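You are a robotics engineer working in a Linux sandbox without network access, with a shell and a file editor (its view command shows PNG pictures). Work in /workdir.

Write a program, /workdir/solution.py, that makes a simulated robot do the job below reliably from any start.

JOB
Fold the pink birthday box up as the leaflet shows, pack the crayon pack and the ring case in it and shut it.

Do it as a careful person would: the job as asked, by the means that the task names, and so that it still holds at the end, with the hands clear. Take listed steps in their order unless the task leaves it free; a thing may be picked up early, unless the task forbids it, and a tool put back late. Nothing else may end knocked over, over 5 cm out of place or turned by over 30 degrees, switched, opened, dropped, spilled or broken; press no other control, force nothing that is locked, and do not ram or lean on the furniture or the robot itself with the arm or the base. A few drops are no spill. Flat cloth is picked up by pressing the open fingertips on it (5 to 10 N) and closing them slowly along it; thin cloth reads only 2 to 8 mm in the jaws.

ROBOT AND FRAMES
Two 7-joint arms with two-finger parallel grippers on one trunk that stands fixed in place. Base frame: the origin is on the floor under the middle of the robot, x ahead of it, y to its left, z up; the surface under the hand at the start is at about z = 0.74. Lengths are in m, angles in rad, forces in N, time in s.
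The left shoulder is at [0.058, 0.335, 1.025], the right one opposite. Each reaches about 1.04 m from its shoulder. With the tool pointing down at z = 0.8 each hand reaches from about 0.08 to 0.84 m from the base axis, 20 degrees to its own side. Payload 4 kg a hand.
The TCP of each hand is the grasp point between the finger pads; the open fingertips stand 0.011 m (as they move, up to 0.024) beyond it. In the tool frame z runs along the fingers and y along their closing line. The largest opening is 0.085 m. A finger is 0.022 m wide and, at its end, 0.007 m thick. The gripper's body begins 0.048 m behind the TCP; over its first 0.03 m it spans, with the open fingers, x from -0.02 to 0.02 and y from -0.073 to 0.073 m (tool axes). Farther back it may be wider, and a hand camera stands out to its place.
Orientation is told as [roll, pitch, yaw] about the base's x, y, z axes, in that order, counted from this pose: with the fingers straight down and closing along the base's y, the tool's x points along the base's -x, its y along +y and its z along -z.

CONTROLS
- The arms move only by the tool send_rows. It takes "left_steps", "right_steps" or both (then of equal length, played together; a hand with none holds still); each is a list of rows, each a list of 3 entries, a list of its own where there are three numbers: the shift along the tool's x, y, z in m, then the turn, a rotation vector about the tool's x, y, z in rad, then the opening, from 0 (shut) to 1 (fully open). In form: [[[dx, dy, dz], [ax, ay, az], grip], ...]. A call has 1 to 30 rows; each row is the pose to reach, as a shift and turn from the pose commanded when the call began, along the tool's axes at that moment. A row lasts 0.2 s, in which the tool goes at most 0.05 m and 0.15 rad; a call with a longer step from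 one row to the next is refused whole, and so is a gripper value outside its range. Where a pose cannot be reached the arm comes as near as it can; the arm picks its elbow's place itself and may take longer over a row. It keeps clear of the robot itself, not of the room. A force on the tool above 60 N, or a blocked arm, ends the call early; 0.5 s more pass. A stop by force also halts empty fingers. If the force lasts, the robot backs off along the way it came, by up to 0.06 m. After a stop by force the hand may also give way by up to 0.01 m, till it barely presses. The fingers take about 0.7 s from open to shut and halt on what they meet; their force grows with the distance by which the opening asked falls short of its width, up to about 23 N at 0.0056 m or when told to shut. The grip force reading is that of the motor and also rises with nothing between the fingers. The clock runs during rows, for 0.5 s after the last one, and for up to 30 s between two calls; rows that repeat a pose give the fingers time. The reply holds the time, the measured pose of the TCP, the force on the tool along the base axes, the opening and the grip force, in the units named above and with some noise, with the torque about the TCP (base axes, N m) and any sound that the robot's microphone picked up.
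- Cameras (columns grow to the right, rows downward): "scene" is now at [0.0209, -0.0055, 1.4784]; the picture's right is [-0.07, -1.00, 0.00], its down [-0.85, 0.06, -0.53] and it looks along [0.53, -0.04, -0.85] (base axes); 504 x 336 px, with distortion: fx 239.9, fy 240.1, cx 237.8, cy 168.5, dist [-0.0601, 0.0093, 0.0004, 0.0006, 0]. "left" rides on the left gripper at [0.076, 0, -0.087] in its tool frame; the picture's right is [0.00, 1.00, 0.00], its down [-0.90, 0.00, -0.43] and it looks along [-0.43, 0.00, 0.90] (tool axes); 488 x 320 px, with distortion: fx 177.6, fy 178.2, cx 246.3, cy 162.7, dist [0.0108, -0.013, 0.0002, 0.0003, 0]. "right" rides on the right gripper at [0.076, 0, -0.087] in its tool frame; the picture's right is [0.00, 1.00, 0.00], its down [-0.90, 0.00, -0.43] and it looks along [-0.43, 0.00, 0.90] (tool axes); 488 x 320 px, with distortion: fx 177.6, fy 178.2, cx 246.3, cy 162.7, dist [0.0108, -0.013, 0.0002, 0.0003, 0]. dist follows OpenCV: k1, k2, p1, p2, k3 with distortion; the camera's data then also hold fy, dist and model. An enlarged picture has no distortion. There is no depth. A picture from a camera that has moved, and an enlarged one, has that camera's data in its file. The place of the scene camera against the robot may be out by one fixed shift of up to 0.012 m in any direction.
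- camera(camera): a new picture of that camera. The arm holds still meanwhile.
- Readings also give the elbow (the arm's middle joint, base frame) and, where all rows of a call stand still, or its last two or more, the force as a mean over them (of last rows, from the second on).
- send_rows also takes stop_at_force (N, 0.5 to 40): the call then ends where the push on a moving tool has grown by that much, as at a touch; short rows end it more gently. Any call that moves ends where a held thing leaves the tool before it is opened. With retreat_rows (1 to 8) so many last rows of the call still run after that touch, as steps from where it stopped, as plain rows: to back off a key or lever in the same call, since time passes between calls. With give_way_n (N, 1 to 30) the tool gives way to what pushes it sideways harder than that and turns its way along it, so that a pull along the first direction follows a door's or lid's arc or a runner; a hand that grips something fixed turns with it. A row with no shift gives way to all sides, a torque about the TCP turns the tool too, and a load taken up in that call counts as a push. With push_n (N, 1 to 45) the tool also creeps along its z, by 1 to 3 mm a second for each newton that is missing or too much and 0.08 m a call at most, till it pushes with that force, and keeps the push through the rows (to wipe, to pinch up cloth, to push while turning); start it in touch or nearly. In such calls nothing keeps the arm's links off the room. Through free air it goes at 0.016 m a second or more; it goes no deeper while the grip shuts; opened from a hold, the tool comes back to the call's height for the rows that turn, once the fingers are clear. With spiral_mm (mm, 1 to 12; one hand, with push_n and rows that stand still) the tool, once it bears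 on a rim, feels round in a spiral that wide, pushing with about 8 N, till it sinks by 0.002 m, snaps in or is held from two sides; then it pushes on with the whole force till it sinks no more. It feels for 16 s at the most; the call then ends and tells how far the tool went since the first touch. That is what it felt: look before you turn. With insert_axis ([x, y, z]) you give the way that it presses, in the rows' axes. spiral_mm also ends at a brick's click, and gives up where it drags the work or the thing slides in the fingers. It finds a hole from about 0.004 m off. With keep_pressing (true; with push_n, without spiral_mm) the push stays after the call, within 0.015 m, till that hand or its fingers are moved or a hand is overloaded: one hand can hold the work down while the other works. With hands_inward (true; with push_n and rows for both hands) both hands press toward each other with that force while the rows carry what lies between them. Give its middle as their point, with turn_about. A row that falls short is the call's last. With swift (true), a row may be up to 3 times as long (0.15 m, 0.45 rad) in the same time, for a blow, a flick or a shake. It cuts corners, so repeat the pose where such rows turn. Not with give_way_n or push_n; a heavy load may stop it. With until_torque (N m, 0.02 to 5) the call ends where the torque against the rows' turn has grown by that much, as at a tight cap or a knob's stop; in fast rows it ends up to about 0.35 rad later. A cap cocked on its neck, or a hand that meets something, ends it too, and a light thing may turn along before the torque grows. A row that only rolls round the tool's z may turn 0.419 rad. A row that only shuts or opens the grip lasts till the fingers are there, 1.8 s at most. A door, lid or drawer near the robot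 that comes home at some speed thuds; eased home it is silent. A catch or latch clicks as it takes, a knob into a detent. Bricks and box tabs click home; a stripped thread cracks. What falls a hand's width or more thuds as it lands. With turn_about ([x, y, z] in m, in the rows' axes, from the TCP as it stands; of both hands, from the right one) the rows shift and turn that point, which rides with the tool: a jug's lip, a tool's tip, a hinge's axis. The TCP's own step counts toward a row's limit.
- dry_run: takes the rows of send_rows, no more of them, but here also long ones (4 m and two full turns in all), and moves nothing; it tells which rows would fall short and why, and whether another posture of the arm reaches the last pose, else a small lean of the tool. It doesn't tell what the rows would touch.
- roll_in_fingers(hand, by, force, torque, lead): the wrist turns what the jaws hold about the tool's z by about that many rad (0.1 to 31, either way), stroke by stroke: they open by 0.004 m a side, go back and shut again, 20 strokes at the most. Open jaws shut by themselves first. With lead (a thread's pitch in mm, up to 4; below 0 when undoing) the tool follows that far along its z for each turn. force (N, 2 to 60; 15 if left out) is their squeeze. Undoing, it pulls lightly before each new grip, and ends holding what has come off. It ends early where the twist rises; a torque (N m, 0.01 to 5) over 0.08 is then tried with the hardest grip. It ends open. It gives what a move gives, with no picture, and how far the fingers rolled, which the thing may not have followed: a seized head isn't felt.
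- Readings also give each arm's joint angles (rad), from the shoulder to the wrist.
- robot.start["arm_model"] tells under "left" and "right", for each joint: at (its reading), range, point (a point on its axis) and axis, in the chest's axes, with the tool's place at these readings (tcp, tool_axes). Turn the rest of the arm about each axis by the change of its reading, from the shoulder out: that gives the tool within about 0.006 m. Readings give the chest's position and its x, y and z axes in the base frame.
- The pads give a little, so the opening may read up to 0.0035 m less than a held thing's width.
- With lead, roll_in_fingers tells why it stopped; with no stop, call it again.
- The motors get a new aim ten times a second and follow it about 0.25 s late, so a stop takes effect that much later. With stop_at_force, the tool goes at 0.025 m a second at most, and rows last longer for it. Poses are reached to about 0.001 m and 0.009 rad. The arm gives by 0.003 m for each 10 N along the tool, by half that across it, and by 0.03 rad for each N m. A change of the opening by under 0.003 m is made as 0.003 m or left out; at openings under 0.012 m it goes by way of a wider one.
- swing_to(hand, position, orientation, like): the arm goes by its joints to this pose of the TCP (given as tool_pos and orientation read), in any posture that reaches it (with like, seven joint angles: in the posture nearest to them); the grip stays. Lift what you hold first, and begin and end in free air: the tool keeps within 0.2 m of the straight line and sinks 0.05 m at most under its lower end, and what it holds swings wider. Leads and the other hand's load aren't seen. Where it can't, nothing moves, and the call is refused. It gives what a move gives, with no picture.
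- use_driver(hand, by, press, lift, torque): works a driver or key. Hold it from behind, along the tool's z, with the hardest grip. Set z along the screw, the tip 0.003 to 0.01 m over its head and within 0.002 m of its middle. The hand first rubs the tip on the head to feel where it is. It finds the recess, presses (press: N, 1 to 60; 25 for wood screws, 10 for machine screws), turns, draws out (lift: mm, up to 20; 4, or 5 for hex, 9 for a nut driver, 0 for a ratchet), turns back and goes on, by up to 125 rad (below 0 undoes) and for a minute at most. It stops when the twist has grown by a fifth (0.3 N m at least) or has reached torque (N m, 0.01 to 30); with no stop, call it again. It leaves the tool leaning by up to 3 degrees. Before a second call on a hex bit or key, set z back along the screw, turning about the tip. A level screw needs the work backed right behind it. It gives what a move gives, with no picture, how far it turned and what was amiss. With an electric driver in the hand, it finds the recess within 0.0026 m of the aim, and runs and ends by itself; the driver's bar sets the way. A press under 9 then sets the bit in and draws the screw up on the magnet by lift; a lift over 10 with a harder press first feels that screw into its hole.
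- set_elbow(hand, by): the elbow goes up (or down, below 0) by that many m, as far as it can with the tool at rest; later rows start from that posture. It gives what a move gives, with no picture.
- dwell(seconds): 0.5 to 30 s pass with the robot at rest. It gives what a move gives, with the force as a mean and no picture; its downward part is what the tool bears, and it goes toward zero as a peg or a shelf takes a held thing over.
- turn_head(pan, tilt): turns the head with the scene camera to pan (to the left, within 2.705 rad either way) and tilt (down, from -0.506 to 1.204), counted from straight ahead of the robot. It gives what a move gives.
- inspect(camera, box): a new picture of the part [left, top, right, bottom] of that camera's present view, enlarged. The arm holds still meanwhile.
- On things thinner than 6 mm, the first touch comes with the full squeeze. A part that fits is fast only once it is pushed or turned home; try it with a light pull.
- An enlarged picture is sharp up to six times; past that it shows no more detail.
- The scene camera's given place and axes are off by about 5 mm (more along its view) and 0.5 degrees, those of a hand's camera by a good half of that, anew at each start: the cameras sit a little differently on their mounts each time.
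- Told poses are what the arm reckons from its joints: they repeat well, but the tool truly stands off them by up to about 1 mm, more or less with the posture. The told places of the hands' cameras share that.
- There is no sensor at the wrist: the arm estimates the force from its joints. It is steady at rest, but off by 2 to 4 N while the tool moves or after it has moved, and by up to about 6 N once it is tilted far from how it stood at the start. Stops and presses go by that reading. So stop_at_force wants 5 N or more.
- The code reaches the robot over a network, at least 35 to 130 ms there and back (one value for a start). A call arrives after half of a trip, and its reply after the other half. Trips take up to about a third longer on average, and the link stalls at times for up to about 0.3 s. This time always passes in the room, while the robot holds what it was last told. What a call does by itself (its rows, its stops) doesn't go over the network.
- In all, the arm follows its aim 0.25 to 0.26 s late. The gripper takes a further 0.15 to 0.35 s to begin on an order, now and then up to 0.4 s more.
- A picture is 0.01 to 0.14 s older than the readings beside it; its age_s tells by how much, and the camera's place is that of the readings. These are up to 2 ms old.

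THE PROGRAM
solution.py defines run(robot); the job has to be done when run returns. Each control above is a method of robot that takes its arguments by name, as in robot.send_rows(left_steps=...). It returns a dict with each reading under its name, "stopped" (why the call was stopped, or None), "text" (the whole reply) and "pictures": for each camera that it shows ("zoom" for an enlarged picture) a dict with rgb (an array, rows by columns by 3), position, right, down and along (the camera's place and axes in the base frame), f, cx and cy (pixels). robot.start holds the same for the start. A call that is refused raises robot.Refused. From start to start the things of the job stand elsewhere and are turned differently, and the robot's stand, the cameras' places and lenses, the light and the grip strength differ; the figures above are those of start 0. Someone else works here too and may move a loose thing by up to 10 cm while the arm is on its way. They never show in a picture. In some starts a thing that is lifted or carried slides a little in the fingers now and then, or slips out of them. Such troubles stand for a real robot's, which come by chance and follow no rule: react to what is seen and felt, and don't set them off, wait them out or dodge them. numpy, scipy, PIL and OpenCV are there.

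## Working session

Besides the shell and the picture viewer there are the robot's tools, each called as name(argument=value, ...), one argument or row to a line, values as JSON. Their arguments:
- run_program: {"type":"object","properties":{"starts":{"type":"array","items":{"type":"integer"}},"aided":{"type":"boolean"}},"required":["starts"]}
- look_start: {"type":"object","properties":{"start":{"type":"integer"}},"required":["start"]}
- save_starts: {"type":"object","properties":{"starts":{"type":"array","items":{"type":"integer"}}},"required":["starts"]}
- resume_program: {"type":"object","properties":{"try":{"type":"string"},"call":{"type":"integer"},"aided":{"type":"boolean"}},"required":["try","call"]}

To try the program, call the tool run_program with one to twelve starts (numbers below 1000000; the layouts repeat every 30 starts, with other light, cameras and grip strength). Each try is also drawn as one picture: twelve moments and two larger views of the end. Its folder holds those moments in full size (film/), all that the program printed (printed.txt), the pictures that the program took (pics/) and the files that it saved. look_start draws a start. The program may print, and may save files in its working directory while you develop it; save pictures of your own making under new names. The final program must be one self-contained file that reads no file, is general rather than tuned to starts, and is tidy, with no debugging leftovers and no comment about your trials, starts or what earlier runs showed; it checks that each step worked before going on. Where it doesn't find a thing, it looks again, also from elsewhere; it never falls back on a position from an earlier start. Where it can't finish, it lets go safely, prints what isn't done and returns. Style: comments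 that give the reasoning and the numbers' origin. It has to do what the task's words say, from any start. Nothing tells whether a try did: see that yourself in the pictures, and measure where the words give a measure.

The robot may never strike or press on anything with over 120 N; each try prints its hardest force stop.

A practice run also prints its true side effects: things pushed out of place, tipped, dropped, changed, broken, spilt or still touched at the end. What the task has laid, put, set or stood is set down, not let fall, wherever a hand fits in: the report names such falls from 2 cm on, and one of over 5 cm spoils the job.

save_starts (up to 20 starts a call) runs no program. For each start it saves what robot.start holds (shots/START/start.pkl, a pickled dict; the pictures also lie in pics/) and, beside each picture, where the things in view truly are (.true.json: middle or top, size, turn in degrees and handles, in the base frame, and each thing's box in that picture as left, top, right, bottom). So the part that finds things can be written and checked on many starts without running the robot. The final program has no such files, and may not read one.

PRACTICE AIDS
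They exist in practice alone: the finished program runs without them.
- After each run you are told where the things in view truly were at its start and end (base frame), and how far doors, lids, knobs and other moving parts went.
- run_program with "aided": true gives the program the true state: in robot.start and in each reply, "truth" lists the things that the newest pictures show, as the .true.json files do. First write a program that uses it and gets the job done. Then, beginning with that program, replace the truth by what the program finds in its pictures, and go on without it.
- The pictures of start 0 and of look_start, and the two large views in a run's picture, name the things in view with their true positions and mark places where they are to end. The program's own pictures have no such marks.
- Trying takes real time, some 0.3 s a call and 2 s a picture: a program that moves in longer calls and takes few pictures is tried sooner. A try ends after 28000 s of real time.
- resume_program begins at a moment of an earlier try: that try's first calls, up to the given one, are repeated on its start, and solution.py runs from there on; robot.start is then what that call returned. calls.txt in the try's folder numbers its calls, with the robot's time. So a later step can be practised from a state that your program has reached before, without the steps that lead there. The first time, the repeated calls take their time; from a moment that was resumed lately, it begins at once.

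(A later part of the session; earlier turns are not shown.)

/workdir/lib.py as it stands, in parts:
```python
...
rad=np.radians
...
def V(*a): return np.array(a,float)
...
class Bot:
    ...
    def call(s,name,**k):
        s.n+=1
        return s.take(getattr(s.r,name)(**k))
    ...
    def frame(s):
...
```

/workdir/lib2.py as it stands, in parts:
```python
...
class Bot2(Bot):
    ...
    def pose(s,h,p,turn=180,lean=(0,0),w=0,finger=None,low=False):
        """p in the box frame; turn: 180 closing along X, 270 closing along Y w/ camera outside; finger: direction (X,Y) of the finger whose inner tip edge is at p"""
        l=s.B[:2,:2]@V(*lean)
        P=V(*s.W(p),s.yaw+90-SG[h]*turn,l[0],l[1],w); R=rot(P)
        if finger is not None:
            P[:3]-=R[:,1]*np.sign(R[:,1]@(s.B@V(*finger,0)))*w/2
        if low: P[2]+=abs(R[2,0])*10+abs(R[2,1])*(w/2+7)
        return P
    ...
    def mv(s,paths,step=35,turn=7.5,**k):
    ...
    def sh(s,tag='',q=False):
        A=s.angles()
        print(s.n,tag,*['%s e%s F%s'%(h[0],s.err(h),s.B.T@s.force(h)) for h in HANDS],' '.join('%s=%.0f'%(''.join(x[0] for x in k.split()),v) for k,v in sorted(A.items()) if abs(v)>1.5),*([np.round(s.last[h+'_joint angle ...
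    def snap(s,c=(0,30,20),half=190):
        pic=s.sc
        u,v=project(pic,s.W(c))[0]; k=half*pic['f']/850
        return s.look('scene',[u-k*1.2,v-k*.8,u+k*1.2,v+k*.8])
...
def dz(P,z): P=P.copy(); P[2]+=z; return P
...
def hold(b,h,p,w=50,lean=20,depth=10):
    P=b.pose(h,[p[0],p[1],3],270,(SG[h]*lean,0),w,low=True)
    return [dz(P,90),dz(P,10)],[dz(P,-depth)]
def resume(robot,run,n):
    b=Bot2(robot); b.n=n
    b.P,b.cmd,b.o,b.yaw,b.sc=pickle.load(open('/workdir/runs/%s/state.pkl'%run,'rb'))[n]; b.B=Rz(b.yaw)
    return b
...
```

```bash
cd /workdir && ls && cat mk.sh && cat lib.py && cat lib2.py && cat front.py && cat e6.py
```

```text
e1.py
e2.py
e3.py
e4.py
e5.py
e6.py
e7.py
e8.py
front.py
geo.py
kin.py
lib.py
lib2.py
mk.sh
mont.py
pics
post.py
rect.py
runs
shots
solution.py
start0
top.py
v
#!/bin/bash
cat lib.py "$@" > solution.py
import numpy as np, cv2, pickle
from scipy.spatial.transform import Rotation as Rot
np.set_printoptions(precision=1,suppress=True,linewidth=200)
R0=np.diag([-1.,1,-1])
rad=np.radians
def Rx(a): return Rot.from_rotvec([rad(a),0,0]).as_matrix()
def Ry(a): return Rot.from_rotvec([0,rad(a),0]).as_matrix()
def Rz(a): return Rot.from_rotvec([0,0,rad(a)]).as_matrix()
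def V(*a): return np.array(a,float)
def ext(w):
    "fingertip beyond TCP (mm) at opening w (mm)"
    return 11+np.sqrt(57.5**2-(37-(85.2-w)/2)**2)-44
class Bot:
    "all in mm; poses (p,R,w) of the TCP in base frame"
    def __init__(s,robot):
        s.r=robot; s.last=robot.start; s.cmd={}; s.T={}; s.n=0
        for h in ('left','right'):
            p,R=s.meas(h); s.cmd[h]=(p,R,min(85.,s.last[h+'_width']*1000))
        s.take(robot.start)
    def take(s,rep):
        if 'left_tool_pos' in rep: s.last=rep
        for t in rep.get('truth',[]) or []: s.T[t['name'].replace('pink birthday box','').strip() or 'box']=dict(t,n=s.n)
        return rep
    def call(s,name,**k):
        s.n+=1
        return s.take(getattr(s.r,name)(**k))
    def meas(s,h):
        return V(*s.last[h+'_tool_pos'])*1000, Rot.from_euler('xyz',s.last[h+'_orientation']).as_matrix()@R0
    def force(s,h): return V(*s.last[h+'_contact_force'])
    def sync(s,h):
        p,R=s.meas(h); s.cmd[h]=(p,R,s.cmd[h][2])
    def rows(s,h,path):
        p0,Rc,_=s.cmd[h]
        return [[list(Rc.T@(p-p0)/1000),list(Rot.from_matrix(Rc.T@R).as_rotvec()),float(np.clip(w/85,0,1))] for p,R,w in path]
    def play(s,left=None,right=None,**k):
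        import re
        P={h:list(p) for h,p in (('left',left),('right',right)) if p}
        tries=0
        while True:
            n=max(len(p) for p in P.values())
            if n==0: return rep
            for p in P.values(): p+= [p[-1]]*(n-len(p))
            rep=s.call('send_rows',**{h+'_steps':s.rows(h,p[:30]) for h,p in P.items()},**k)
            if rep['stopped']:
                print('STOP',s.n,rep['stopped'][:90])
                for h in P: s.sync(h)
                tries+=1
                if 'held thing' not in rep['stopped'] or tries>12:
                    if 'stop_at_force' in k: return rep
                    raise RuntimeError(rep['stopped'])
                i=int(re.search(r'row (\d+)',rep['stopped']).group(1))-1
                lead={h:s.line(s.cmd[h],P[h][i],8) for h in P}; m=max(len(x) for x in lead.values())
                P={h:lead[h]+[lead[h][-1]]*(m-len(lead[h]))+P[h][i+1:] for h in P}
            else:
                for h,p in P.items(): s.cmd[h]=p[:30][-1]
                P={h:p[30:] for h,p in P.items()}
    def line(s,a,b,step=40,turn=0.13):
        rv=Rot.from_matrix(a[1].T@b[1]).as_rotvec()
        n=int(max(1,np.ceil(np.linalg.norm(b[0]-a[0])/step),np.ceil(np.linalg.norm(rv)/turn)))
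        return [(a[0]+(b[0]-a[0])*t,a[1]@Rot.from_rotvec(rv*t).as_matrix(),a[2]+(b[2]-a[2])*t) for t in np.arange(1,n+1)/n]
    def path(s,h,poses,step=40,turn=0.13):
        out=[];a=s.cmd[h]
        for b in poses:
            out+=s.line(a,b,step,turn); a=b
        return out
    def go(s,left=None,right=None,step=40,turn=0.13,**k):
        return s.play(left and s.path('left',left,step,turn),right and s.path('right',right,step,turn),**k)
    def look(s,cam='scene',box=None):
        rep=s.call('camera',camera=cam) if box is None else s.call('inspect',camera=cam,box=[float(b) for b in box])
        return list(rep['pictures'].values())[0]
    def frame(s):
        T=s.T; b=T['box']
        d=V(0,0,0)
        for n in ['side','front ear','back ear','lid wing']:
            if 'left '+n in T and 'right '+n in T and T['left '+n]['n']==b['n']==T['right '+n]['n'] and n=='side':
                d+=V(*T['right '+n]['pivot'])-T['left '+n]['pivot']
        a=np.degrees(np.arctan2(d[1],d[0])) if d.any() else b['yaw']
        a=b['yaw']+np.clip((a-b['yaw']+180)%360-180,-.5,.5)
        s.o=V(b['centre'][0]*1000,b['centre'][1]*1000,740); s.B=Rz(a); s.yaw=a
    def W(s,p): return s.o+s.B@V(*p)
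    def tip(s,p,R,w,off=(0,0,0)):
        "pose with the point off (tool frame, from the middle of the fingertips) at p, both in the box frame"
        Rw=s.B@R
        return (s.W(p)-Rw@(V(*off)+V(0,0,ext(w))),Rw,w)
    def where(s,h,off=(0,0,0)):
        p,R=s.meas(h); w=s.last[h+'_width']*1000
        return s.B.T@(p+R@(V(*off)+V(0,0,ext(w)))-s.o)
    def angles(s):
        return {k:t['now'] for k,t in s.T.items() if 'now' in t and t['n']==s.n and abs(t['now'])>0.4}
    def show(s,tag=''):
        print(s.n,tag,'t=%.0f'%s.last['t'],*['%s tip %s F %s w %.1f'%(h[0],s.where(h),s.B.T@s.force(h),s.last[h+'_width']*1000) for h in ('left','right')],s.angles())
def ori(yaw=0,lean=0,toward=0):
    """box-frame orientation; yaw 0: camera side (tool x) toward the box's front (-Y), closing along X.
    lean: the wrist is moved by that many degrees toward the direction `toward` (deg, 0=+X, 90=+Y)"""
    ax=V(-np.sin(rad(toward)),np.cos(rad(toward)),0)
    return Rot.from_rotvec(ax*rad(lean)).as_matrix()@Rz(yaw+90)@R0
def project(pic,P):
    d=np.atleast_2d(P)-V(*pic['position'])*1000
    z=d@pic['along']; x=d@pic['right']/z; y=d@pic['down']/z
    if pic.get('dist') is not None:
        k1,k2,p1,p2,k3=pic['dist']; r2=x*x+y*y; f=1+k1*r2+k2*r2*r2+k3*r2**3
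        x,y=x*f+2*p1*x*y+p2*(r2+2*x*x),y*f+p1*(r2+2*y*y)+2*p2*x*y
    return np.stack([x*pic['f']+pic['cx'],y*pic.get('fy',pic['f'])+pic['cy']],-1)
HANDS=('left','right'); SG={'left':-1,'right':1}; OTHER={'left':'right','right':'left'}
def rot(P):
    return Rot.from_rotvec(rad(V(-P[5],P[4],0))).as_matrix()@Rz(P[3])@R0
def tcp(P):
    R=rot(P); return (P[:3]-R[:,2]*ext(P[6]),R,P[6])
class Bot2(Bot):
    "P = [tip x,y,z, yaw, lean x, lean y, opening] in the base frame"
    def home(s,h,q=None):
        P=V(430,-SG[h]*230,915,-SG[h]*180,0,0,s.cmd[h][2])
        p,R,w=tcp(P)
        s.call('swing_to',hand=h,position=list(p/1000),orientation=list(Rot.from_matrix(R@R0.T).as_euler('xyz')),like=[-0.43,0.66,-0.95,1.64,0.62,1.1,-0.8])
        if not hasattr(s,'P'): s.P={}
        s.P[h]=P; s.cmd[h]=(p,R,w)
    def pose(s,h,p,turn=180,lean=(0,0),w=0,finger=None,low=False):
        """p in the box frame; turn: 180 closing along X, 270 closing along Y w/ camera outside; finger: direction (X,Y) of the finger whose inner tip edge is at p"""
        l=s.B[:2,:2]@V(*lean)
        P=V(*s.W(p),s.yaw+90-SG[h]*turn,l[0],l[1],w); R=rot(P)
        if finger is not None:
            P[:3]-=R[:,1]*np.sign(R[:,1]@(s.B@V(*finger,0)))*w/2
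        if low: P[2]+=abs(R[2,0])*10+abs(R[2,1])*(w/2+7)
        return P
    def seg(s,a,b,step,turn):
        n=int(max(1,np.ceil(np.linalg.norm(tcp(a)[0]-tcp(b)[0])/step*1.05),np.ceil(np.linalg.norm(b[:3]-a[:3])/step),np.ceil(np.linalg.norm(b[3:6]-a[3:6])/turn),np.ceil(abs(b[6]-a[6])/20)))
        return [a+(b-a)*t for t in np.arange(1,n+1)/n]
    def mv(s,paths,step=35,turn=7.5,**k):
        rows={}
        for h,L in paths.items():
            a=s.P[h]; rows[h]=[]
            for b in L:
                rows[h]+=[tcp(P) for P in s.seg(a,b,step,turn)]; a=b
            s.P[h]=a
        rep=s.play(**rows,**k)
        s.save()
        for kk,v in rep.items():
            if kk not in KNOWN and 'stopped' not in kk and 'allow a turn' not in kk and 'mean' not in kk: print('  !',s.n,kk,v)
        return rep
    def save(s):
        if not hasattr(s,'log'): s.log={}
        sc={k:v for k,v in s.sc.items() if k!='rgb'} if hasattr(s,'sc') else None
        s.log[s.n]=(dict(s.P),dict(s.cmd),s.o,s.yaw,sc); pickle.dump(s.log,open('state.pkl','wb'))
    def err(s,h):
        p,R=s.meas(h); w=s.last[h+'_width']*1000
        return s.B.T@(p+R[:,2]*ext(w)-s.P[h][:3])
    def sh(s,tag='',q=False):
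        A=s.angles()
        print(s.n,tag,*['%s e%s F%s'%(h[0],s.err(h),s.B.T@s.force(h)) for h in HANDS],' '.join('%s=%.0f'%(''.join(x[0] for x in k.split()),v) for k,v in sorted(A.items()) if abs(v)>1.5),*([np.round(s.last[h+'_joint angles'],1) for h in HANDS] if q else []))
    def snap(s,c=(0,30,20),half=190):
        pic=s.sc
        u,v=project(pic,s.W(c))[0]; k=half*pic['f']/850
        return s.look('scene',[u-k*1.2,v-k*.8,u+k*1.2,v+k*.8])
    def up(s,h,z=120):
        P=s.P[h].copy(); P[2]=max(P[2],740+z); return P
    def letgo(s,h):
        P=s.P[h].copy(); P[6]+=4; return [P,dz(P,4),dz(P,100)]
KNOWN={'stopped','text','t','chest position','chest axes','head pan, tilt','truth','pictures'}|{h+'_'+k for h in HANDS for k in('tool_pos','orientation','contact_force','torque','width','gripper_force','joint angles','elbow')}
def dz(P,z): P=P.copy(); P[2]+=z; return P
def drag(b,to,yaw):
    h='right'; b.frame()
    P=b.pose(h,[0,40,3],180,w=84)
    b.mv({h:[dz(P,80),dz(P,10)]}); b.mv({h:[dz(P,-10)]},step=5); b.sh('press')
    Q=P.copy(); Q[:2]=V(*to)+(Rz(yaw)@V(0,40,0))[:2]; Q[3]+=yaw-b.yaw
    b.mv({h:[dz(Q,-10)]},step=8,turn=3); b.sh('dragged',1)
    b.mv({h:[dz(Q,100)]}); b.home(h)
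    b.sc=b.look('scene'); b.frame(); print('box',b.o,b.yaw)
def park(b,h,turn=180,w=30): return b.pose(h,[SG[h]*140,0,110],turn,w=w)
def hold(b,h,p,w=50,lean=20,depth=10):
    P=b.pose(h,[p[0],p[1],3],270,(SG[h]*lean,0),w,low=True)
    return [dz(P,90),dz(P,10)],[dz(P,-depth)]
def resume(robot,run,n):
    b=Bot2(robot); b.n=n
    b.P,b.cmd,b.o,b.yaw,b.sc=pickle.load(open('/workdir/runs/%s/state.pkl'%run,'rb'))[n]; b.B=Rz(b.yaw)
    return b
def fold_flap(b,h,hinge,out,length,end,turn,holdpose,bite=6.0,wait=4,lean1=20,back_to=75,inset=11):
    out=V(*out); o=OTHER[h]
    def at(a,r,lean,w,n=0.,z0=0.):
        a=rad(a); d=r*np.cos(a)+n*np.sin(a); z=z0+r*np.sin(a)+n*(1-np.cos(a))
        return b.pose(h,[*(V(*hinge)+out*d),z],turn,out*lean,w,finger=out)
    A=at(0,length+7,3.5,85,z0=-1.2)
    if holdpose:
        b.mv({o:holdpose[0],h:[dz(A,90),dz(A,12)]}); b.mv({o:holdpose[1],h:[A,A]},step=7)
    else:
        b.mv({h:[dz(A,90),dz(A,12),dz(A,6),A,A]})
    b.mv({h:[at(0,length-bite,3.5,85,z0=-1.2)]},step=5); b.sh('bite')
    L=[at(a,length-bite,3.5,85) for a in (2,5,9,14,20,27,35,43)]
    b.mv({h:L},step=8); b.sh('lift')
    L=[at(a,np.interp(a,[43,90],[length-bite,length-inset]),np.interp(a,[60,130],[3.5,lean1]),np.interp(a,[65,100],[85,30]),np.interp(a,[45,90],[0,1.5])) for a in list(np.arange(52,end,9))+[end]]
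    b.mv({h:L+[L[-1]]*int(wait*5)},step=12); b.sh('bent')
    back=[at(a,length-inset,lean1,30,1.5) for a in np.arange(end-20,back_to+5,-20)]+[at(back_to,length-inset+2,lean1,30,1.5)]
    b.mv({h:back+[dz(back[-1],30)]},step=20); b.sh('rel')
def fold_side(b,h):
    s=SG[h]
    fold_flap(b,h,[s*81.5,0],[s,0],51.3,141,180,hold(b,OTHER[h],[-s*35,0]))
def fold_ear(b,h,e,end=138,fine=False):
    s=SG[h]; L=[]
    def at(a,r=38,gap=0):
        a=rad(a); d=V(-s*np.sin(a),e*np.cos(a)); n=V(s*np.cos(a),e*np.sin(a))
        k=1.5+gap+max(11*abs(n[1])+7*abs(n[0]),7.5*abs(n[1])+13*abs(n[0]))
        return b.pose(h,[*(V(s*82.5,e*63.2)+d*r+n*k),17],180,(0,0),0)
    b.mv({h:[b.up(h,70),dz(at(0,gap=35),53),at(0,gap=35)]})
    if fine:
        for a in range(0,end,20):
            b.mv({h:[at(a-10),at(a)] if a else [at(a)]},step=10); b.sh(a); print('    ',b.T['box']['centre'],b.T['box']['yaw'])
    b.mv({h:[at(a) for a in ([] if fine else list(range(0,end,12)))+[end]*15]},step=12); b.sh('ear')
    b.mv({h:[at(a) for a in range(end-20,70,-20)]+[at(65),dz(at(65),53)]},step=20); b.sh('rel')
def chain(t1,t2,r,n=0.):
    "Y,z of the point at r along the inner wall and n off its outer face side"
    d=lambda a:V(-np.cos(rad(a)),np.sin(rad(a)))
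    a=t1+t2
    return V(-66.5,1.5)+51.1*d(t1)+6.8*d(t1+t2/2)+r*d(a)+n*V(-np.sin(rad(a)),-np.cos(rad(a)))
def front1(b,h='right',X=10):
    o=OTHER[h]; out=V(0,-1); hp=hold(b,o,[SG[o]*35,15],w=40)
    def at(t1,t2,r,w=85,n=1.5,lean=3.5,z0=0):
        y,z=chain(t1,t2,r,n)
        return b.pose(h,[X,y,z+z0],270,out*lean,w,finger=out)
    A=at(0,0,48.6+7,z0=-1.2)
    b.mv({o:hp[0],h:[dz(A,90),dz(A,12)]}); b.mv({o:hp[1],h:[A,A]},step=7)
    b.mv({h:[at(0,0,42.6,z0=-1.2)]},step=5); b.sh('bite',1)
    b.mv({h:[at(0,a,42.6) for a in (2,5,9,14,20,27,35,43)]},step=8); b.sh('lift')
    for t in ((0,60,40,85),(15,62,38,85),(30,65,38,60),(50,65,38,40),(70,65,38,30),(90,70,38,30),(90,90,38,30),(90,110,38,30)):
        b.mv({h:[at(*t)]},step=10); b.sh(t)
    b.snap()
def run(robot):
    b=Bot2(robot); b.frame()
    b.call('turn_head',pan=0,tilt=1.03)
    for h in HANDS: b.home(h)
    b.sc=b.look('scene'); b.frame(); print(b.o,b.yaw)
    for h in ('right','left'):
        fold_side(b,h); o=OTHER[h]
        if h=='left': break
        b.mv({o:b.letgo(o)+[park(b,o,180)],h:[b.up(h,100),park(b,h,270)]}); b.frame(); print(b.o,b.yaw)
    b.frame(); print(b.o,b.yaw)
    for e in(-1,1): fold_ear(b,'left',e,fine=e>0)
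    b.mv({'left':[b.up('left',100),park(b,'left',270)],'right':b.letgo('right')+[park(b,'right',180,0)]}); b.frame(); print(b.o,b.yaw)
    ha,hp=hold(b,'left',[-35,0],w=40)
    b.mv({'left':ha+hp},step=15)
    for e in(-1,1): fold_ear(b,'right',e)
    b.mv({'right':[b.up('right',100),park(b,'right',270)],'left':b.letgo('left')}); b.frame(); print(b.o,b.yaw)
    b.snap(); b.sh()
    front1(b)
```

View /workdir/start0/pics/000_scene.png

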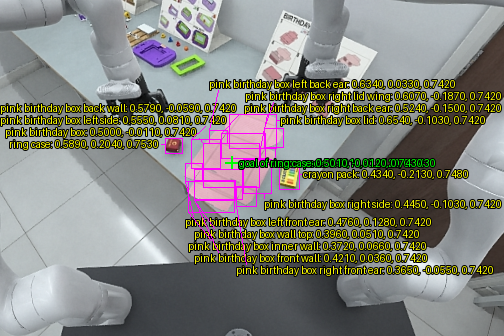

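```bash
cd /workdir && ls runs && ls runs/014_start21 runs/014_start21/pics && tail -n 22 runs/014_start21/printed.txt && cat mont.py && cat e7.py e8.py | head -60
```

```text
003_start13
004_start26
005_start26
006_start26
007_start26
008_start26
009_start26
010_start26
011_start26
012_start21
013_start21
014_start21
runs/014_start21:
calls.txt
film
film.png
pics
printed.txt
solution.py
state.pkl

runs/014_start21/pics:
000_left.json
000_left.png
000_right.json
000_right.png
000_scene.json
000_scene.png
006_scene.json
006_scene.png
056_zoom.json
056_zoom.png
072_zoom.json
072_zoom.png
     [0.437, 0.012, 0.741] -81.0
30 120 l e[ 0.3 -0.6 -0.2] F[-0.1 -0.2  1.5] r e[-0.3  1.5  9.5] F[ 2.  -3.3 20.4] lbe=118 lfe=74 ls=83 rs=78
     [0.437, 0.012, 0.741] -81.0
31 ear l e[-0.  -0.2 -0.2] F[-0.3  0.   1.2] r e[-0.3  1.5  9.5] F[ 2.1 -3.5 20.6] lbe=132 lfe=74 ls=78 rs=78
32 rel l e[-0.3 -0.2  0.5] F[-0.8 -1.6 -0.5] r e[-0.3  1.5  9.5] F[ 2.  -3.4 20.6] lbe=73 lfe=74 ls=77 rs=78
[437.  12. 740.] -80.82646455771805
36 ear l e[0.9 0.1 9.4] F[-3.9 -2.  21.6] r e[-0.5  0.2  0.7] F[-0.6  0.6  0.8] lbe=73 lfe=74 ls=77 rfe=132 rs=78
37 rel l e[0.9 0.1 9.4] F[-3.9 -1.9 21.5] r e[-0.1  0.1 -0.2] F[-0.8 -0.5 -0.3] lbe=73 lfe=74 ls=77 rfe=73 rs=76
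39 ear l e[1.  0.2 9.4] F[-3.7 -2.  21.6] r e[-0.4 -0.5  0.3] F[0.2 2.  2.1] lbe=73 lfe=74 ls=77 rbe=133 rfe=73 rs=79
40 rel l e[1.  0.3 9.4] F[-3.7 -1.9 21.5] r e[-0.4  0.1  0.7] F[-0.3  0.6 -0.5] lbe=73 lfe=74 ls=77 rbe=74 rfe=73 rs=76
[437.  11. 740.] -80.82646455771805
42  l e[ 0.4 -0.5 -0.1] F[-0.1 -1.8 -0.4] r e[ 0.3 -0.1 -0.2] F[-0.4  1.1 -0.5] lbe=73 lfe=74 ls=77 rbe=74 rfe=73 rs=76
45 bite l e[1.1 0.5 9.6] F[-1.1 -2.8 19.5] r e[-0.  -5.   0.3] F[-0.7 -7.5  7. ] lbe=73 lfe=74 ls=77 rbe=74 rfe=73 rs=76 [ 0.2  0.8 -0.4  2.  -0.2  0.2 -2. ] [ 0.8  0.7 -0.1  2.1  0.3  0.4 -2.6]
46 lift l e[1.1 1.8 9.6] F[-2.3 -1.6 18.9] r e[ 1.6 -6.4 -1.7] F[ 0.5 -8.7  2.6] fw=6 iw=12 lbe=73 lfe=74 ls=77 rbe=74 rfe=73 rs=76 wt=12
47 (0, 60, 40, 85) l e[1.3 2.7 9.5] F[-3.4 -0.7 18.7] r e[ 1.7 -6.  -0.1] F[ 1.9 -9.9  5.3] iw=23 lbe=73 lfe=74 ls=77 rbe=74 rfe=73 rs=76 wt=25
48 (15, 62, 38, 85) l e[1.3 2.7 9.5] F[-3.4 -1.1 18.5] r e[ 0.  -0.2 -0.2] F[-0.8  0.2  0.1] iw=6 lbe=73 lfe=74 ls=77 rbe=74 rfe=73 rs=76 wt=9
49 (30, 65, 38, 60) l e[1.3 2.7 9.5] F[-3.5 -1.1 18.6] r e[-0.2 -0.   0.4] F[-1.5  1.  -0.8] iw=6 lbe=73 lfe=74 ls=77 rbe=74 rfe=73 rs=76 wt=9
50 (50, 65, 38, 40) l e[1.3 2.7 9.5] F[-3.4 -1.  18.4] r e[0.  0.1 0.4] F[-0.5 -0.6  0.3] iw=6 lbe=73 lfe=74 ls=77 rbe=74 rfe=73 rs=76 wt=9
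51 (70, 65, 38, 30) l e[1.3 2.7 9.5] F[-3.4 -1.1 18.7] r e[-0.1 -0.3 -0.4] F[-1.4 -1.6  1. ] iw=6 lbe=73 lfe=74 ls=77 rbe=74 rfe=73 rs=76 wt=9
52 (90, 70, 38, 30) l e[1.3 2.7 9.5] F[-3.4 -1.1 18.6] r e[-0.5 -0.3 -0.6] F[-0.7  0.1  1.1] iw=6 lbe=73 lfe=74 ls=77 rbe=74 rfe=73 rs=76 wt=9
53 (90, 90, 38, 30) l e[1.4 2.7 9.5] F[-3.4 -1.1 18.5] r e[-1.  -0.4  0.5] F[-0.7 -0.1  1.2] iw=6 lbe=73 lfe=74 ls=77 rbe=74 rfe=73 rs=76 wt=9
54 (90, 110, 38, 30) l e[1.4 2.7 9.5] F[-3.4 -1.  18.4] r e[-0.1 -0.  -0.7] F[-0.3  0.2  1.4] iw=6 lbe=73 lfe=74 ls=77 rbe=74 rfe=73 rs=76 wt=9
import sys
from PIL import Image, ImageDraw
import os
def mont(out,cols,files,scale=1.0):
    ims=[Image.open(f).convert('RGB') for f in files]
    w=int(max(i.size[0] for i in ims)*scale);h=int(max(i.size[1] for i in ims)*scale)
    W=Image.new('RGB',(w*cols,h*((len(ims)+cols-1)//cols)))
    for k,i in enumerate(ims):
        i=i.resize((int(i.size[0]*scale),int(i.size[1]*scale)),Image.LANCZOS)
        ImageDraw.Draw(i).text((2,2),os.path.basename(files[k])[:-4],fill=(255,255,0))
        W.paste(i,((k%cols)*w,(k//cols)*h))
    W.save(out)
if __name__=='__main__':
    mont(sys.argv[1],int(sys.argv[2]),sys.argv[4:],float(sys.argv[3]))
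def run(robot):
    b=Bot2(robot); b.frame()
    b.P={}
    for h in HANDS:
        b.P[h]=V(430,-SG[h]*230,915,-SG[h]*180,0,0,85); b.cmd[h]=tcp(b.P[h])
    b.look('scene')
    h='right'
    for turn,lean,w,mv in ((180,(0,-12),84,(0,-40,0)),(180,(0,-30),84,(0,-30,0)),(180,(0,-20),84,(0,0,20)),(180,(0,-20),84,(25,0,0))):
        b.frame(); o0=b.o.copy(); y0=b.yaw
        P=b.pose(h,[0,40,3],turn,lean,w); P[2]+=abs(rot(P)[2,0])*11
        b.mv({h:[dz(P,15)]}); b.mv({h:[dz(P,-9)]},step=8); b.sh('press')
        b.o=b.W([mv[0],mv[1],0]); b.yaw+=mv[2]; b.B=Rz(b.yaw)
        Q=b.pose(h,[0,40,3],turn,lean,w); Q[2]=P[2]
        b.mv({h:[dz(Q,-9)]},step=8,turn=3); b.sh('dragged')
        b.frame(); print('   moved',Rz(y0).T@(b.o-o0),b.yaw-y0,'of',mv)
        Q[6]=85; b.mv({h:[dz(Q,15)]})
def run(robot):
    import os; print(os.getcwd(),os.listdir('.'),os.path.exists('/workdir/lib.py'))
    b=Bot2(robot); b.o=V(436,11,740); b.yaw=-81.17; b.B=Rz(b.yaw)
    h='left'; s=-1
    ha,hp=hold(b,'right',[35,0])
    app,L,back=flap_path(b,h,[s*81.5,0],[s,0],51.3,138,180)
    b.P={'right':hp[-1],'left':L[-1]}; b.cmd={k:tcp(v) for k,v in b.P.items()}
    b.look('scene')
    for t in (1,0,3,10):
        if t: b.call('dwell',seconds=t)
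        b.sh('held %d'%t)
        b.mv({h:back[:-1]+[L[15]]},step=20); b.sh('rel')
        if t==10: b.call('dwell',seconds=5); b.sh('later')
        else: b.mv({h:back[:-1][::-1]+[L[-1]]},step=20)
```

View /workdir/runs/014_start21/pics/056_zoom.png

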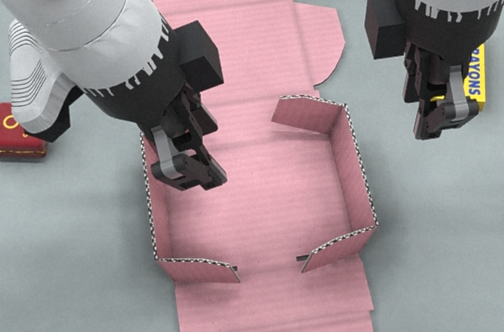

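View /workdir/runs/014_start21/film.png

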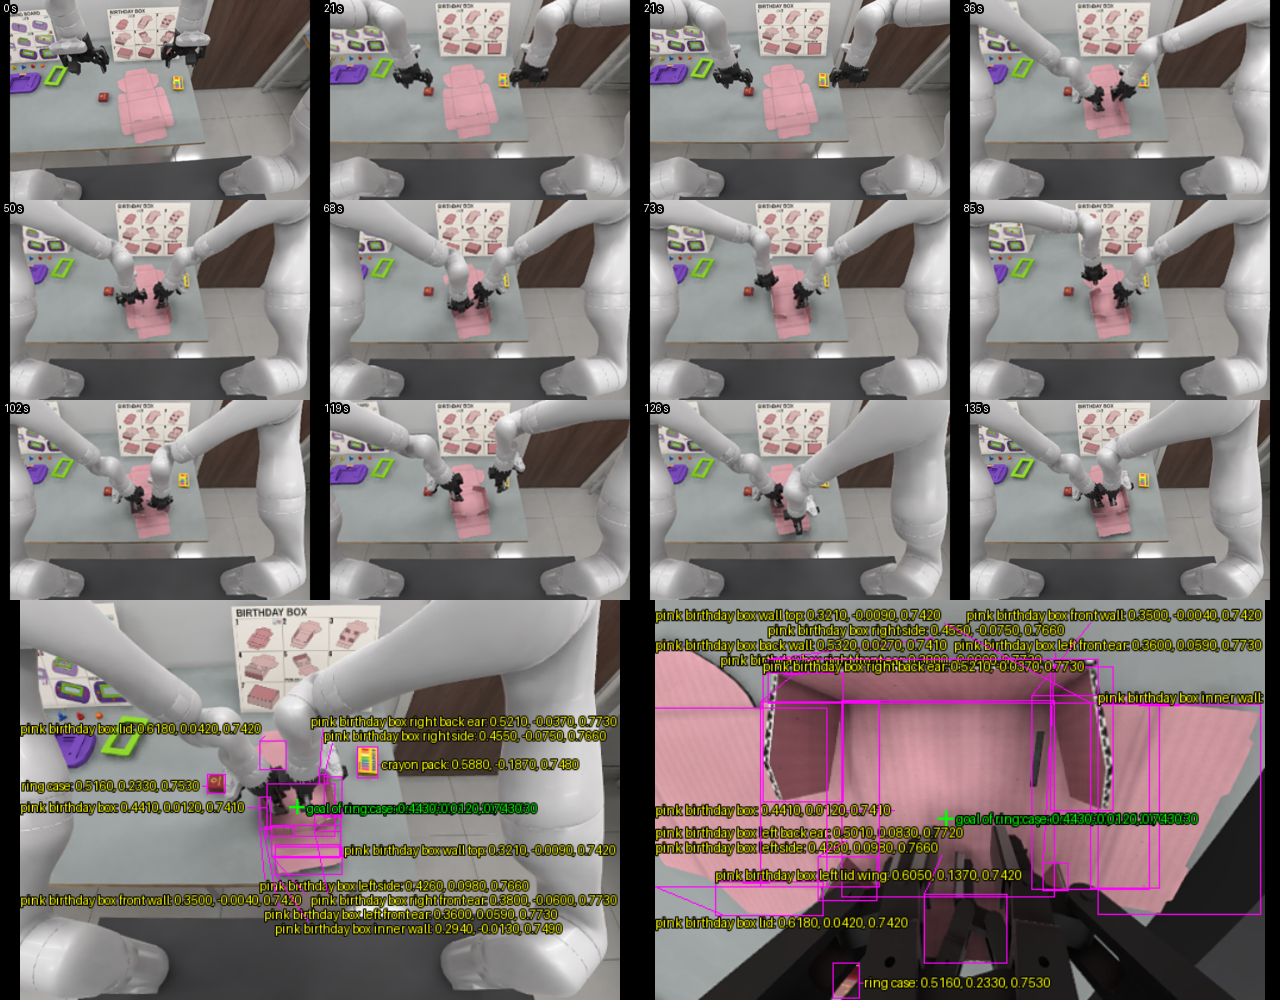

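```bash
cd /workdir && cat > front.py <<'EOF'
def chain(t1,t2,r,n=0.):
    "Y,z of the point at r along the inner wall and n off its outer face side"
    d=lambda a:V(-np.cos(rad(a)),np.sin(rad(a)))
    a=t1+t2
    return V(-66.5,1.5)+51.1*d(t1)+6.8*d(t1+t2/2)+r*d(a)+n*V(-np.sin(rad(a)),-np.cos(rad(a)))
def front1(b,h='right',X=8):
    o=OTHER[h]; out=V(0,-1); hp=hold(b,o,[SG[o]*38,15],w=40,lean=24,depth=14)
    def yz(y,z,w=85,lean=3.5): return b.pose(h,[X,y,z],270,out*lean,w,finger=out)
    def at(t1,t2,r,w=85,n=1.5,lean=3.5,z0=0):
        y,z=chain(t1,t2,r,n)
        return yz(y,z+z0,w,lean)
    A=at(0,0,48.6+7,z0=-1.2)
    b.mv({o:hp[0],h:[dz(A,90),dz(A,12)]}); b.mv({o:hp[1],h:[A,A]},step=7)
    b.mv({h:[at(0,0,42.6,z0=-1.2)]},step=5); b.sh('bite',1)
    b.mv({h:[at(0,a,42.6) for a in (2,5,9,14,20,27,35,43)]},step=8); b.sh('lift')
    for t in ((-147,35),(-137,37),(-124,38)):
        b.mv({h:[yz(*t)]},step=8); b.sh(t)
    for t in ((15,90,30,70),(30,90,30,55),(50,90,30,40),(70,90,30,40),(90,90,30,40),(90,115,30,40)):
        b.mv({h:[at(*t)]},step=10); b.sh(t)
    b.call('dwell',seconds=3); b.sh('held')
    b.snap()
    b.mv({h:[at(90,90,30,40),at(70,70,30,40),dz(at(60,60,30,40),40)]},step=15); b.sh('rel')
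    b.snap()
EOF
cat > e9.py <<'EOF'
def run(robot):
    b=resume(robot,'014_start21',41); b.snap(); b.frame(); print(b.o,b.yaw)
    front1(b); b.frame(); print(b.o,b.yaw)
EOF
./mk.sh lib2.py front.py e9.py
```

```text
(no output)
```

resume_program(
  try="014_start21",
  call=41,
  aided=true,
)

```text
start 21: the program ran to its end; ended at 142 s after 18 calls; force stops 0; side effects: party box is still touched; picture: runs/015_start21/film.png
truly, at the start (base frame, m): pink birthday box middle [0.436, 0.011, 0.741], turned -81.0 degrees; crayon pack middle [0.588, -0.187, 0.748], turned 174.0 degrees; pink birthday box inside top [0.438, 0.012, 0.743], turned -81.0 degrees; ring case middle [0.516, 0.233, 0.753], turned -3.0 degrees; pink birthday box right side middle [0.453, -0.094, 0.741], turned to -0.0 degrees (shut 90.0, open 0.0); pink birthday box right front ear middle [0.362, -0.109, 0.741], turned to -0.0 degrees (shut 90.0, open 0.0); pink birthday box left side middle [0.42, 0.117, 0.741], turned to -0.0 degrees (shut 90.0, open 0.0); pink birthday box right back ear middle [0.544, -0.08, 0.741], turned to 0.0 degrees (shut 90.0, open 0.0); pink birthday box left back ear middle [0.51, 0.132, 0.741], turned to 0.0 degrees (shut 90.0, open 0.0); pink birthday box left front ear middle [0.328, 0.103, 0.741], turned to -0.0 degrees (shut 90.0, open 0.0); pink birthday box front wall middle [0.345, -0.003, 0.741], turned to -0.0 degrees (shut 90.0, open 0.0); pink birthday box wall top middle [0.317, -0.008, 0.741], turned to -0.0 degrees (shut 90.0, open 0.0); pink birthday box back wall middle [0.528, 0.026, 0.741], turned to -0.0 degrees (shut 90.0, open 0.0); pink birthday box inner wall middle [0.289, -0.012, 0.741], turned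 to -0.0 degrees (shut 90.0, open 0.0); pink birthday box right lid wing middle [0.632, -0.055, 0.741], turned to 0.0 degrees (shut 90.0, open 0.0); pink birthday box left lid wing middle [0.601, 0.135, 0.741], turned to 0.0 degrees (shut 90.0, open 0.0)
truly, at the end (base frame, m): pink birthday box middle [0.439, 0.011, 0.741], turned -81.0 degrees; crayon pack middle [0.588, -0.187, 0.748], turned 174.0 degrees; pink birthday box inside top [0.441, 0.012, 0.743], turned -81.0 degrees; ring case middle [0.516, 0.233, 0.753], turned -3.0 degrees; pink birthday box left side middle [0.425, 0.097, 0.766], turned to 76.8 degrees (shut 90.0, open 0.0); pink birthday box left back ear middle [0.506, 0.087, 0.772], turned to 58.0 degrees (shut 90.0, open 0.0); pink birthday box left front ear middle [0.359, 0.059, 0.773], turned to 73.7 degrees (shut 90.0, open 0.0); pink birthday box back wall middle [0.53, 0.026, 0.741], turned to 0.1 degrees (shut 90.0, open 0.0); pink birthday box inner wall middle [0.329, -0.007, 0.801], turned to 49.7 degrees (shut 90.0, open 0.0); pink birthday box front wall middle [0.353, -0.003, 0.757], turned to 35.8 degrees (shut 90.0, open 0.0); pink birthday box wall top middle [0.33, -0.007, 0.774], turned to 6.6 degrees (shut 90.0, open 0.0); pink birthday box right back ear middle [0.519, -0.037, 0.773], turned to 74.1 degrees (shut 90.0, open 0.0); pink birthday box right front ear middle [0.378, -0.06, 0.773], turned to 73.2 degrees (shut 90.0, open 0.0); pink birthday box right side middle [0.454, -0.075, 0.766], turned to 76.5 degrees (shut 90.0, open 0.0); pink birthday box lid middle [0.616, 0.041, 0.742], turned to -0.0 degrees (shut 90.0, open 0.0); pink birthday box left lid wing middle [0.603, 0.136, 0.742], turned to 0.0 degrees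 (shut 90.0, open 0.0)
truly, parts that move: pink birthday box right side turns from 90 (shut) to 0 (open) degrees: -0 at the start, -0 to 135.9 on the way, 76.5 at the end; pink birthday box right front ear turns from 90 (shut) to 0 (open) degrees: -0 at the start, -2.8 to 131.6 on the way, 73.2 at the end; pink birthday box left side turns from 90 (shut) to 0 (open) degrees: -0 at the start, -0 to 136.9 on the way, 76.8 at the end; pink birthday box right back ear turns from 90 (shut) to 0 (open) degrees: 0 at the start, -2.8 to 133.1 on the way, 74.1 at the end; pink birthday box left back ear turns from 90 (shut) to 0 (open) degrees: 0 at the start, -4.7 to 131.8 on the way, 58 at the end; pink birthday box left front ear turns from 90 (shut) to 0 (open) degrees: -0 at the start, -4.7 to 132.5 on the way, 73.7 at the end; pink birthday box front wall turns from 90 (shut) to 0 (open) degrees: -0 at the start, -0.2 to 68.3 on the way, 35.8 at the end; pink birthday box wall top turns from 90 (shut) to 0 (open) degrees: -0 at the start, -0 to 20.8 on the way, 6.6 at the end
[437.  11. 740.] -80.82646455771805
45 bite l e[ 0.6  0.5 13.5] F[-5.  -4.2 30.3] r e[-0.5 -4.8  0.7] F[-1.2 -7.8  6.1] lbe=68 lfe=74 ls=77 rbe=74 rfe=73 rs=76 [ 0.   0.8 -0.5  2.  -0.2  0.2 -1.9] [ 0.8  0.7 -0.2  2.   0.4  0.4 -2.7]
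46 lift l e[ 0.7  1.  13.5] F[-4.7 -3.9 29.9] r e[ 0.2 -7.1 -0.8] F[ 0.1 -9.4  3.1] fw=5 iw=13 lbe=68 lfe=74 ls=77 rbe=74 rfe=73 rs=76 wt=13
47 (-147, 35) l e[ 0.5  1.2 13.7] F[-4.6 -3.5 29.9] r e[ 0.4 -8.1  1.7] F[  1.4 -13.2   7.5] iw=25 lbe=68 lfe=74 ls=77 rbe=74 rfe=73 rs=76 wt=21
48 (-137, 37) l e[ 0.5  1.2 13.7] F[-4.5 -3.6 29.7] r e[ 0.3 -8.4  5.4] F[  2.2 -12.6  16.5] iw=48 lbe=68 lfe=74 ls=77 rbe=74 rfe=73 rs=76 wt=13
49 (-124, 38) l e[ 0.7  1.3 13.6] F[-4.8 -3.9 30. ] r e[ 0.1 -2.  -0.9] F[-1.3  0.1  0.6] iw=74 lbe=68 lfe=74 ls=77 rbe=74 rfe=73 rs=76 wt=12
50 (15, 90, 30, 70) l e[ 0.7  1.3 13.6] F[-4.5 -3.9 30.1] r e[-0.4 -1.1  0.5] F[-0.6 -2.1 -2.5] fw=13 iw=72 lbe=68 lfe=74 ls=77 rbe=74 rfe=73 rs=76 wt=16
51 (30, 90, 30, 55) l e[ 0.7  1.3 13.6] F[-4.4 -3.9 29.7] r e[-0.5 -1.2  0.3] F[-0.6 -2.4 -0.1] fw=22 iw=77 lbe=68 lfe=74 ls=77 rbe=74 rfe=73 rs=76 wt=16
52 (50, 90, 30, 40) l e[ 0.8  1.3 13.6] F[-4.4 -3.9 29.9] r e[-0.3 -0.9  0.3] F[ 0.  -3.6  1.5] fw=37 iw=81 lbe=68 lfe=74 ls=77 rbe=74 rfe=73 rs=76 wt=17
53 (70, 90, 30, 40) l e[ 0.8  1.3 13.6] F[-4.4 -4.  29.9] r e[-0.6 -0.4  0.6] F[-1.4 -3.3  3.4] fw=55 iw=84 lbe=68 lfe=79 ls=75 rbe=74 rfe=80 rs=74 wt=18
54 (90, 90, 30, 40) l e[ 1.2  3.6 13.3] F[-3.4  1.1 26.2] r e[-0.8 -9.1  6.4] F[  2.3 -16.5  16.1] fw=65 iw=84 lbe=63 lfe=92 ls=74 rbe=74 rfe=94 rs=74 wt=17
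55 (90, 115, 30, 40) l e[ 0.9  4.5 13.2] F[-3.6  3.5 25. ] r e[-0.5 -5.5 19. ] F[  6.3 -14.2  38.1] fw=67 iw=85 lbe=60 lfe=95 ls=75 rbe=74 rfe=96 rs=74 wt=16
56 held l e[ 1.1  5.4 13.3] F[-3.9  5.5 26. ] r e[-0.6 -3.5 17.3] F[  4.5 -10.8  34.8] fw=68 iw=88 lbe=58 lfe=98 ls=77 rbe=74 rfe=100 rs=76 wt=16
58 rel l e[ 1.2  2.8 13.1] F[-4.1 -2.5 27.5] r e[-0.7 -1.  -0.3] F[-1.4  0.5 -0.4] fw=36 iw=50 lbe=58 lfe=74 ls=77 rbe=74 rfe=73 rs=76 wt=7
[439.  11. 740.] -80.5
```

```bash
cd /workdir && ls runs/015_start21/pics && python3 mont.py v/a.png 2 1.3 runs/015_start21/pics/*zoom.png && cat runs/015_start21/calls.txt | tail -n 22 | cut -c1-150
```

```text
057_zoom.json
057_zoom.png
075_zoom.json
075_zoom.png
078_zoom.json
078_zoom.png
38 106.7 s send_rows
39 113.3 s send_rows
40 115.2 s send_rows
41 119.2 s send_rows
42 119.3 s inspect
43 121.7 s send_rows
44 123.0 s send_rows
45 124.1 s send_rows
46 126.3 s send_rows
47 127.2 s send_rows
48 128.2 s send_rows
49 129.2 s send_rows
50 130.6 s send_rows
51 131.6 s send_rows
52 132.5 s send_rows
53 133.7 s send_rows
54 135.4 s send_rows
55 136.3 s send_rows
56 139.9 s dwell
57 139.9 s inspect
58 142.1 s send_rows
59 142.1 s inspect
```

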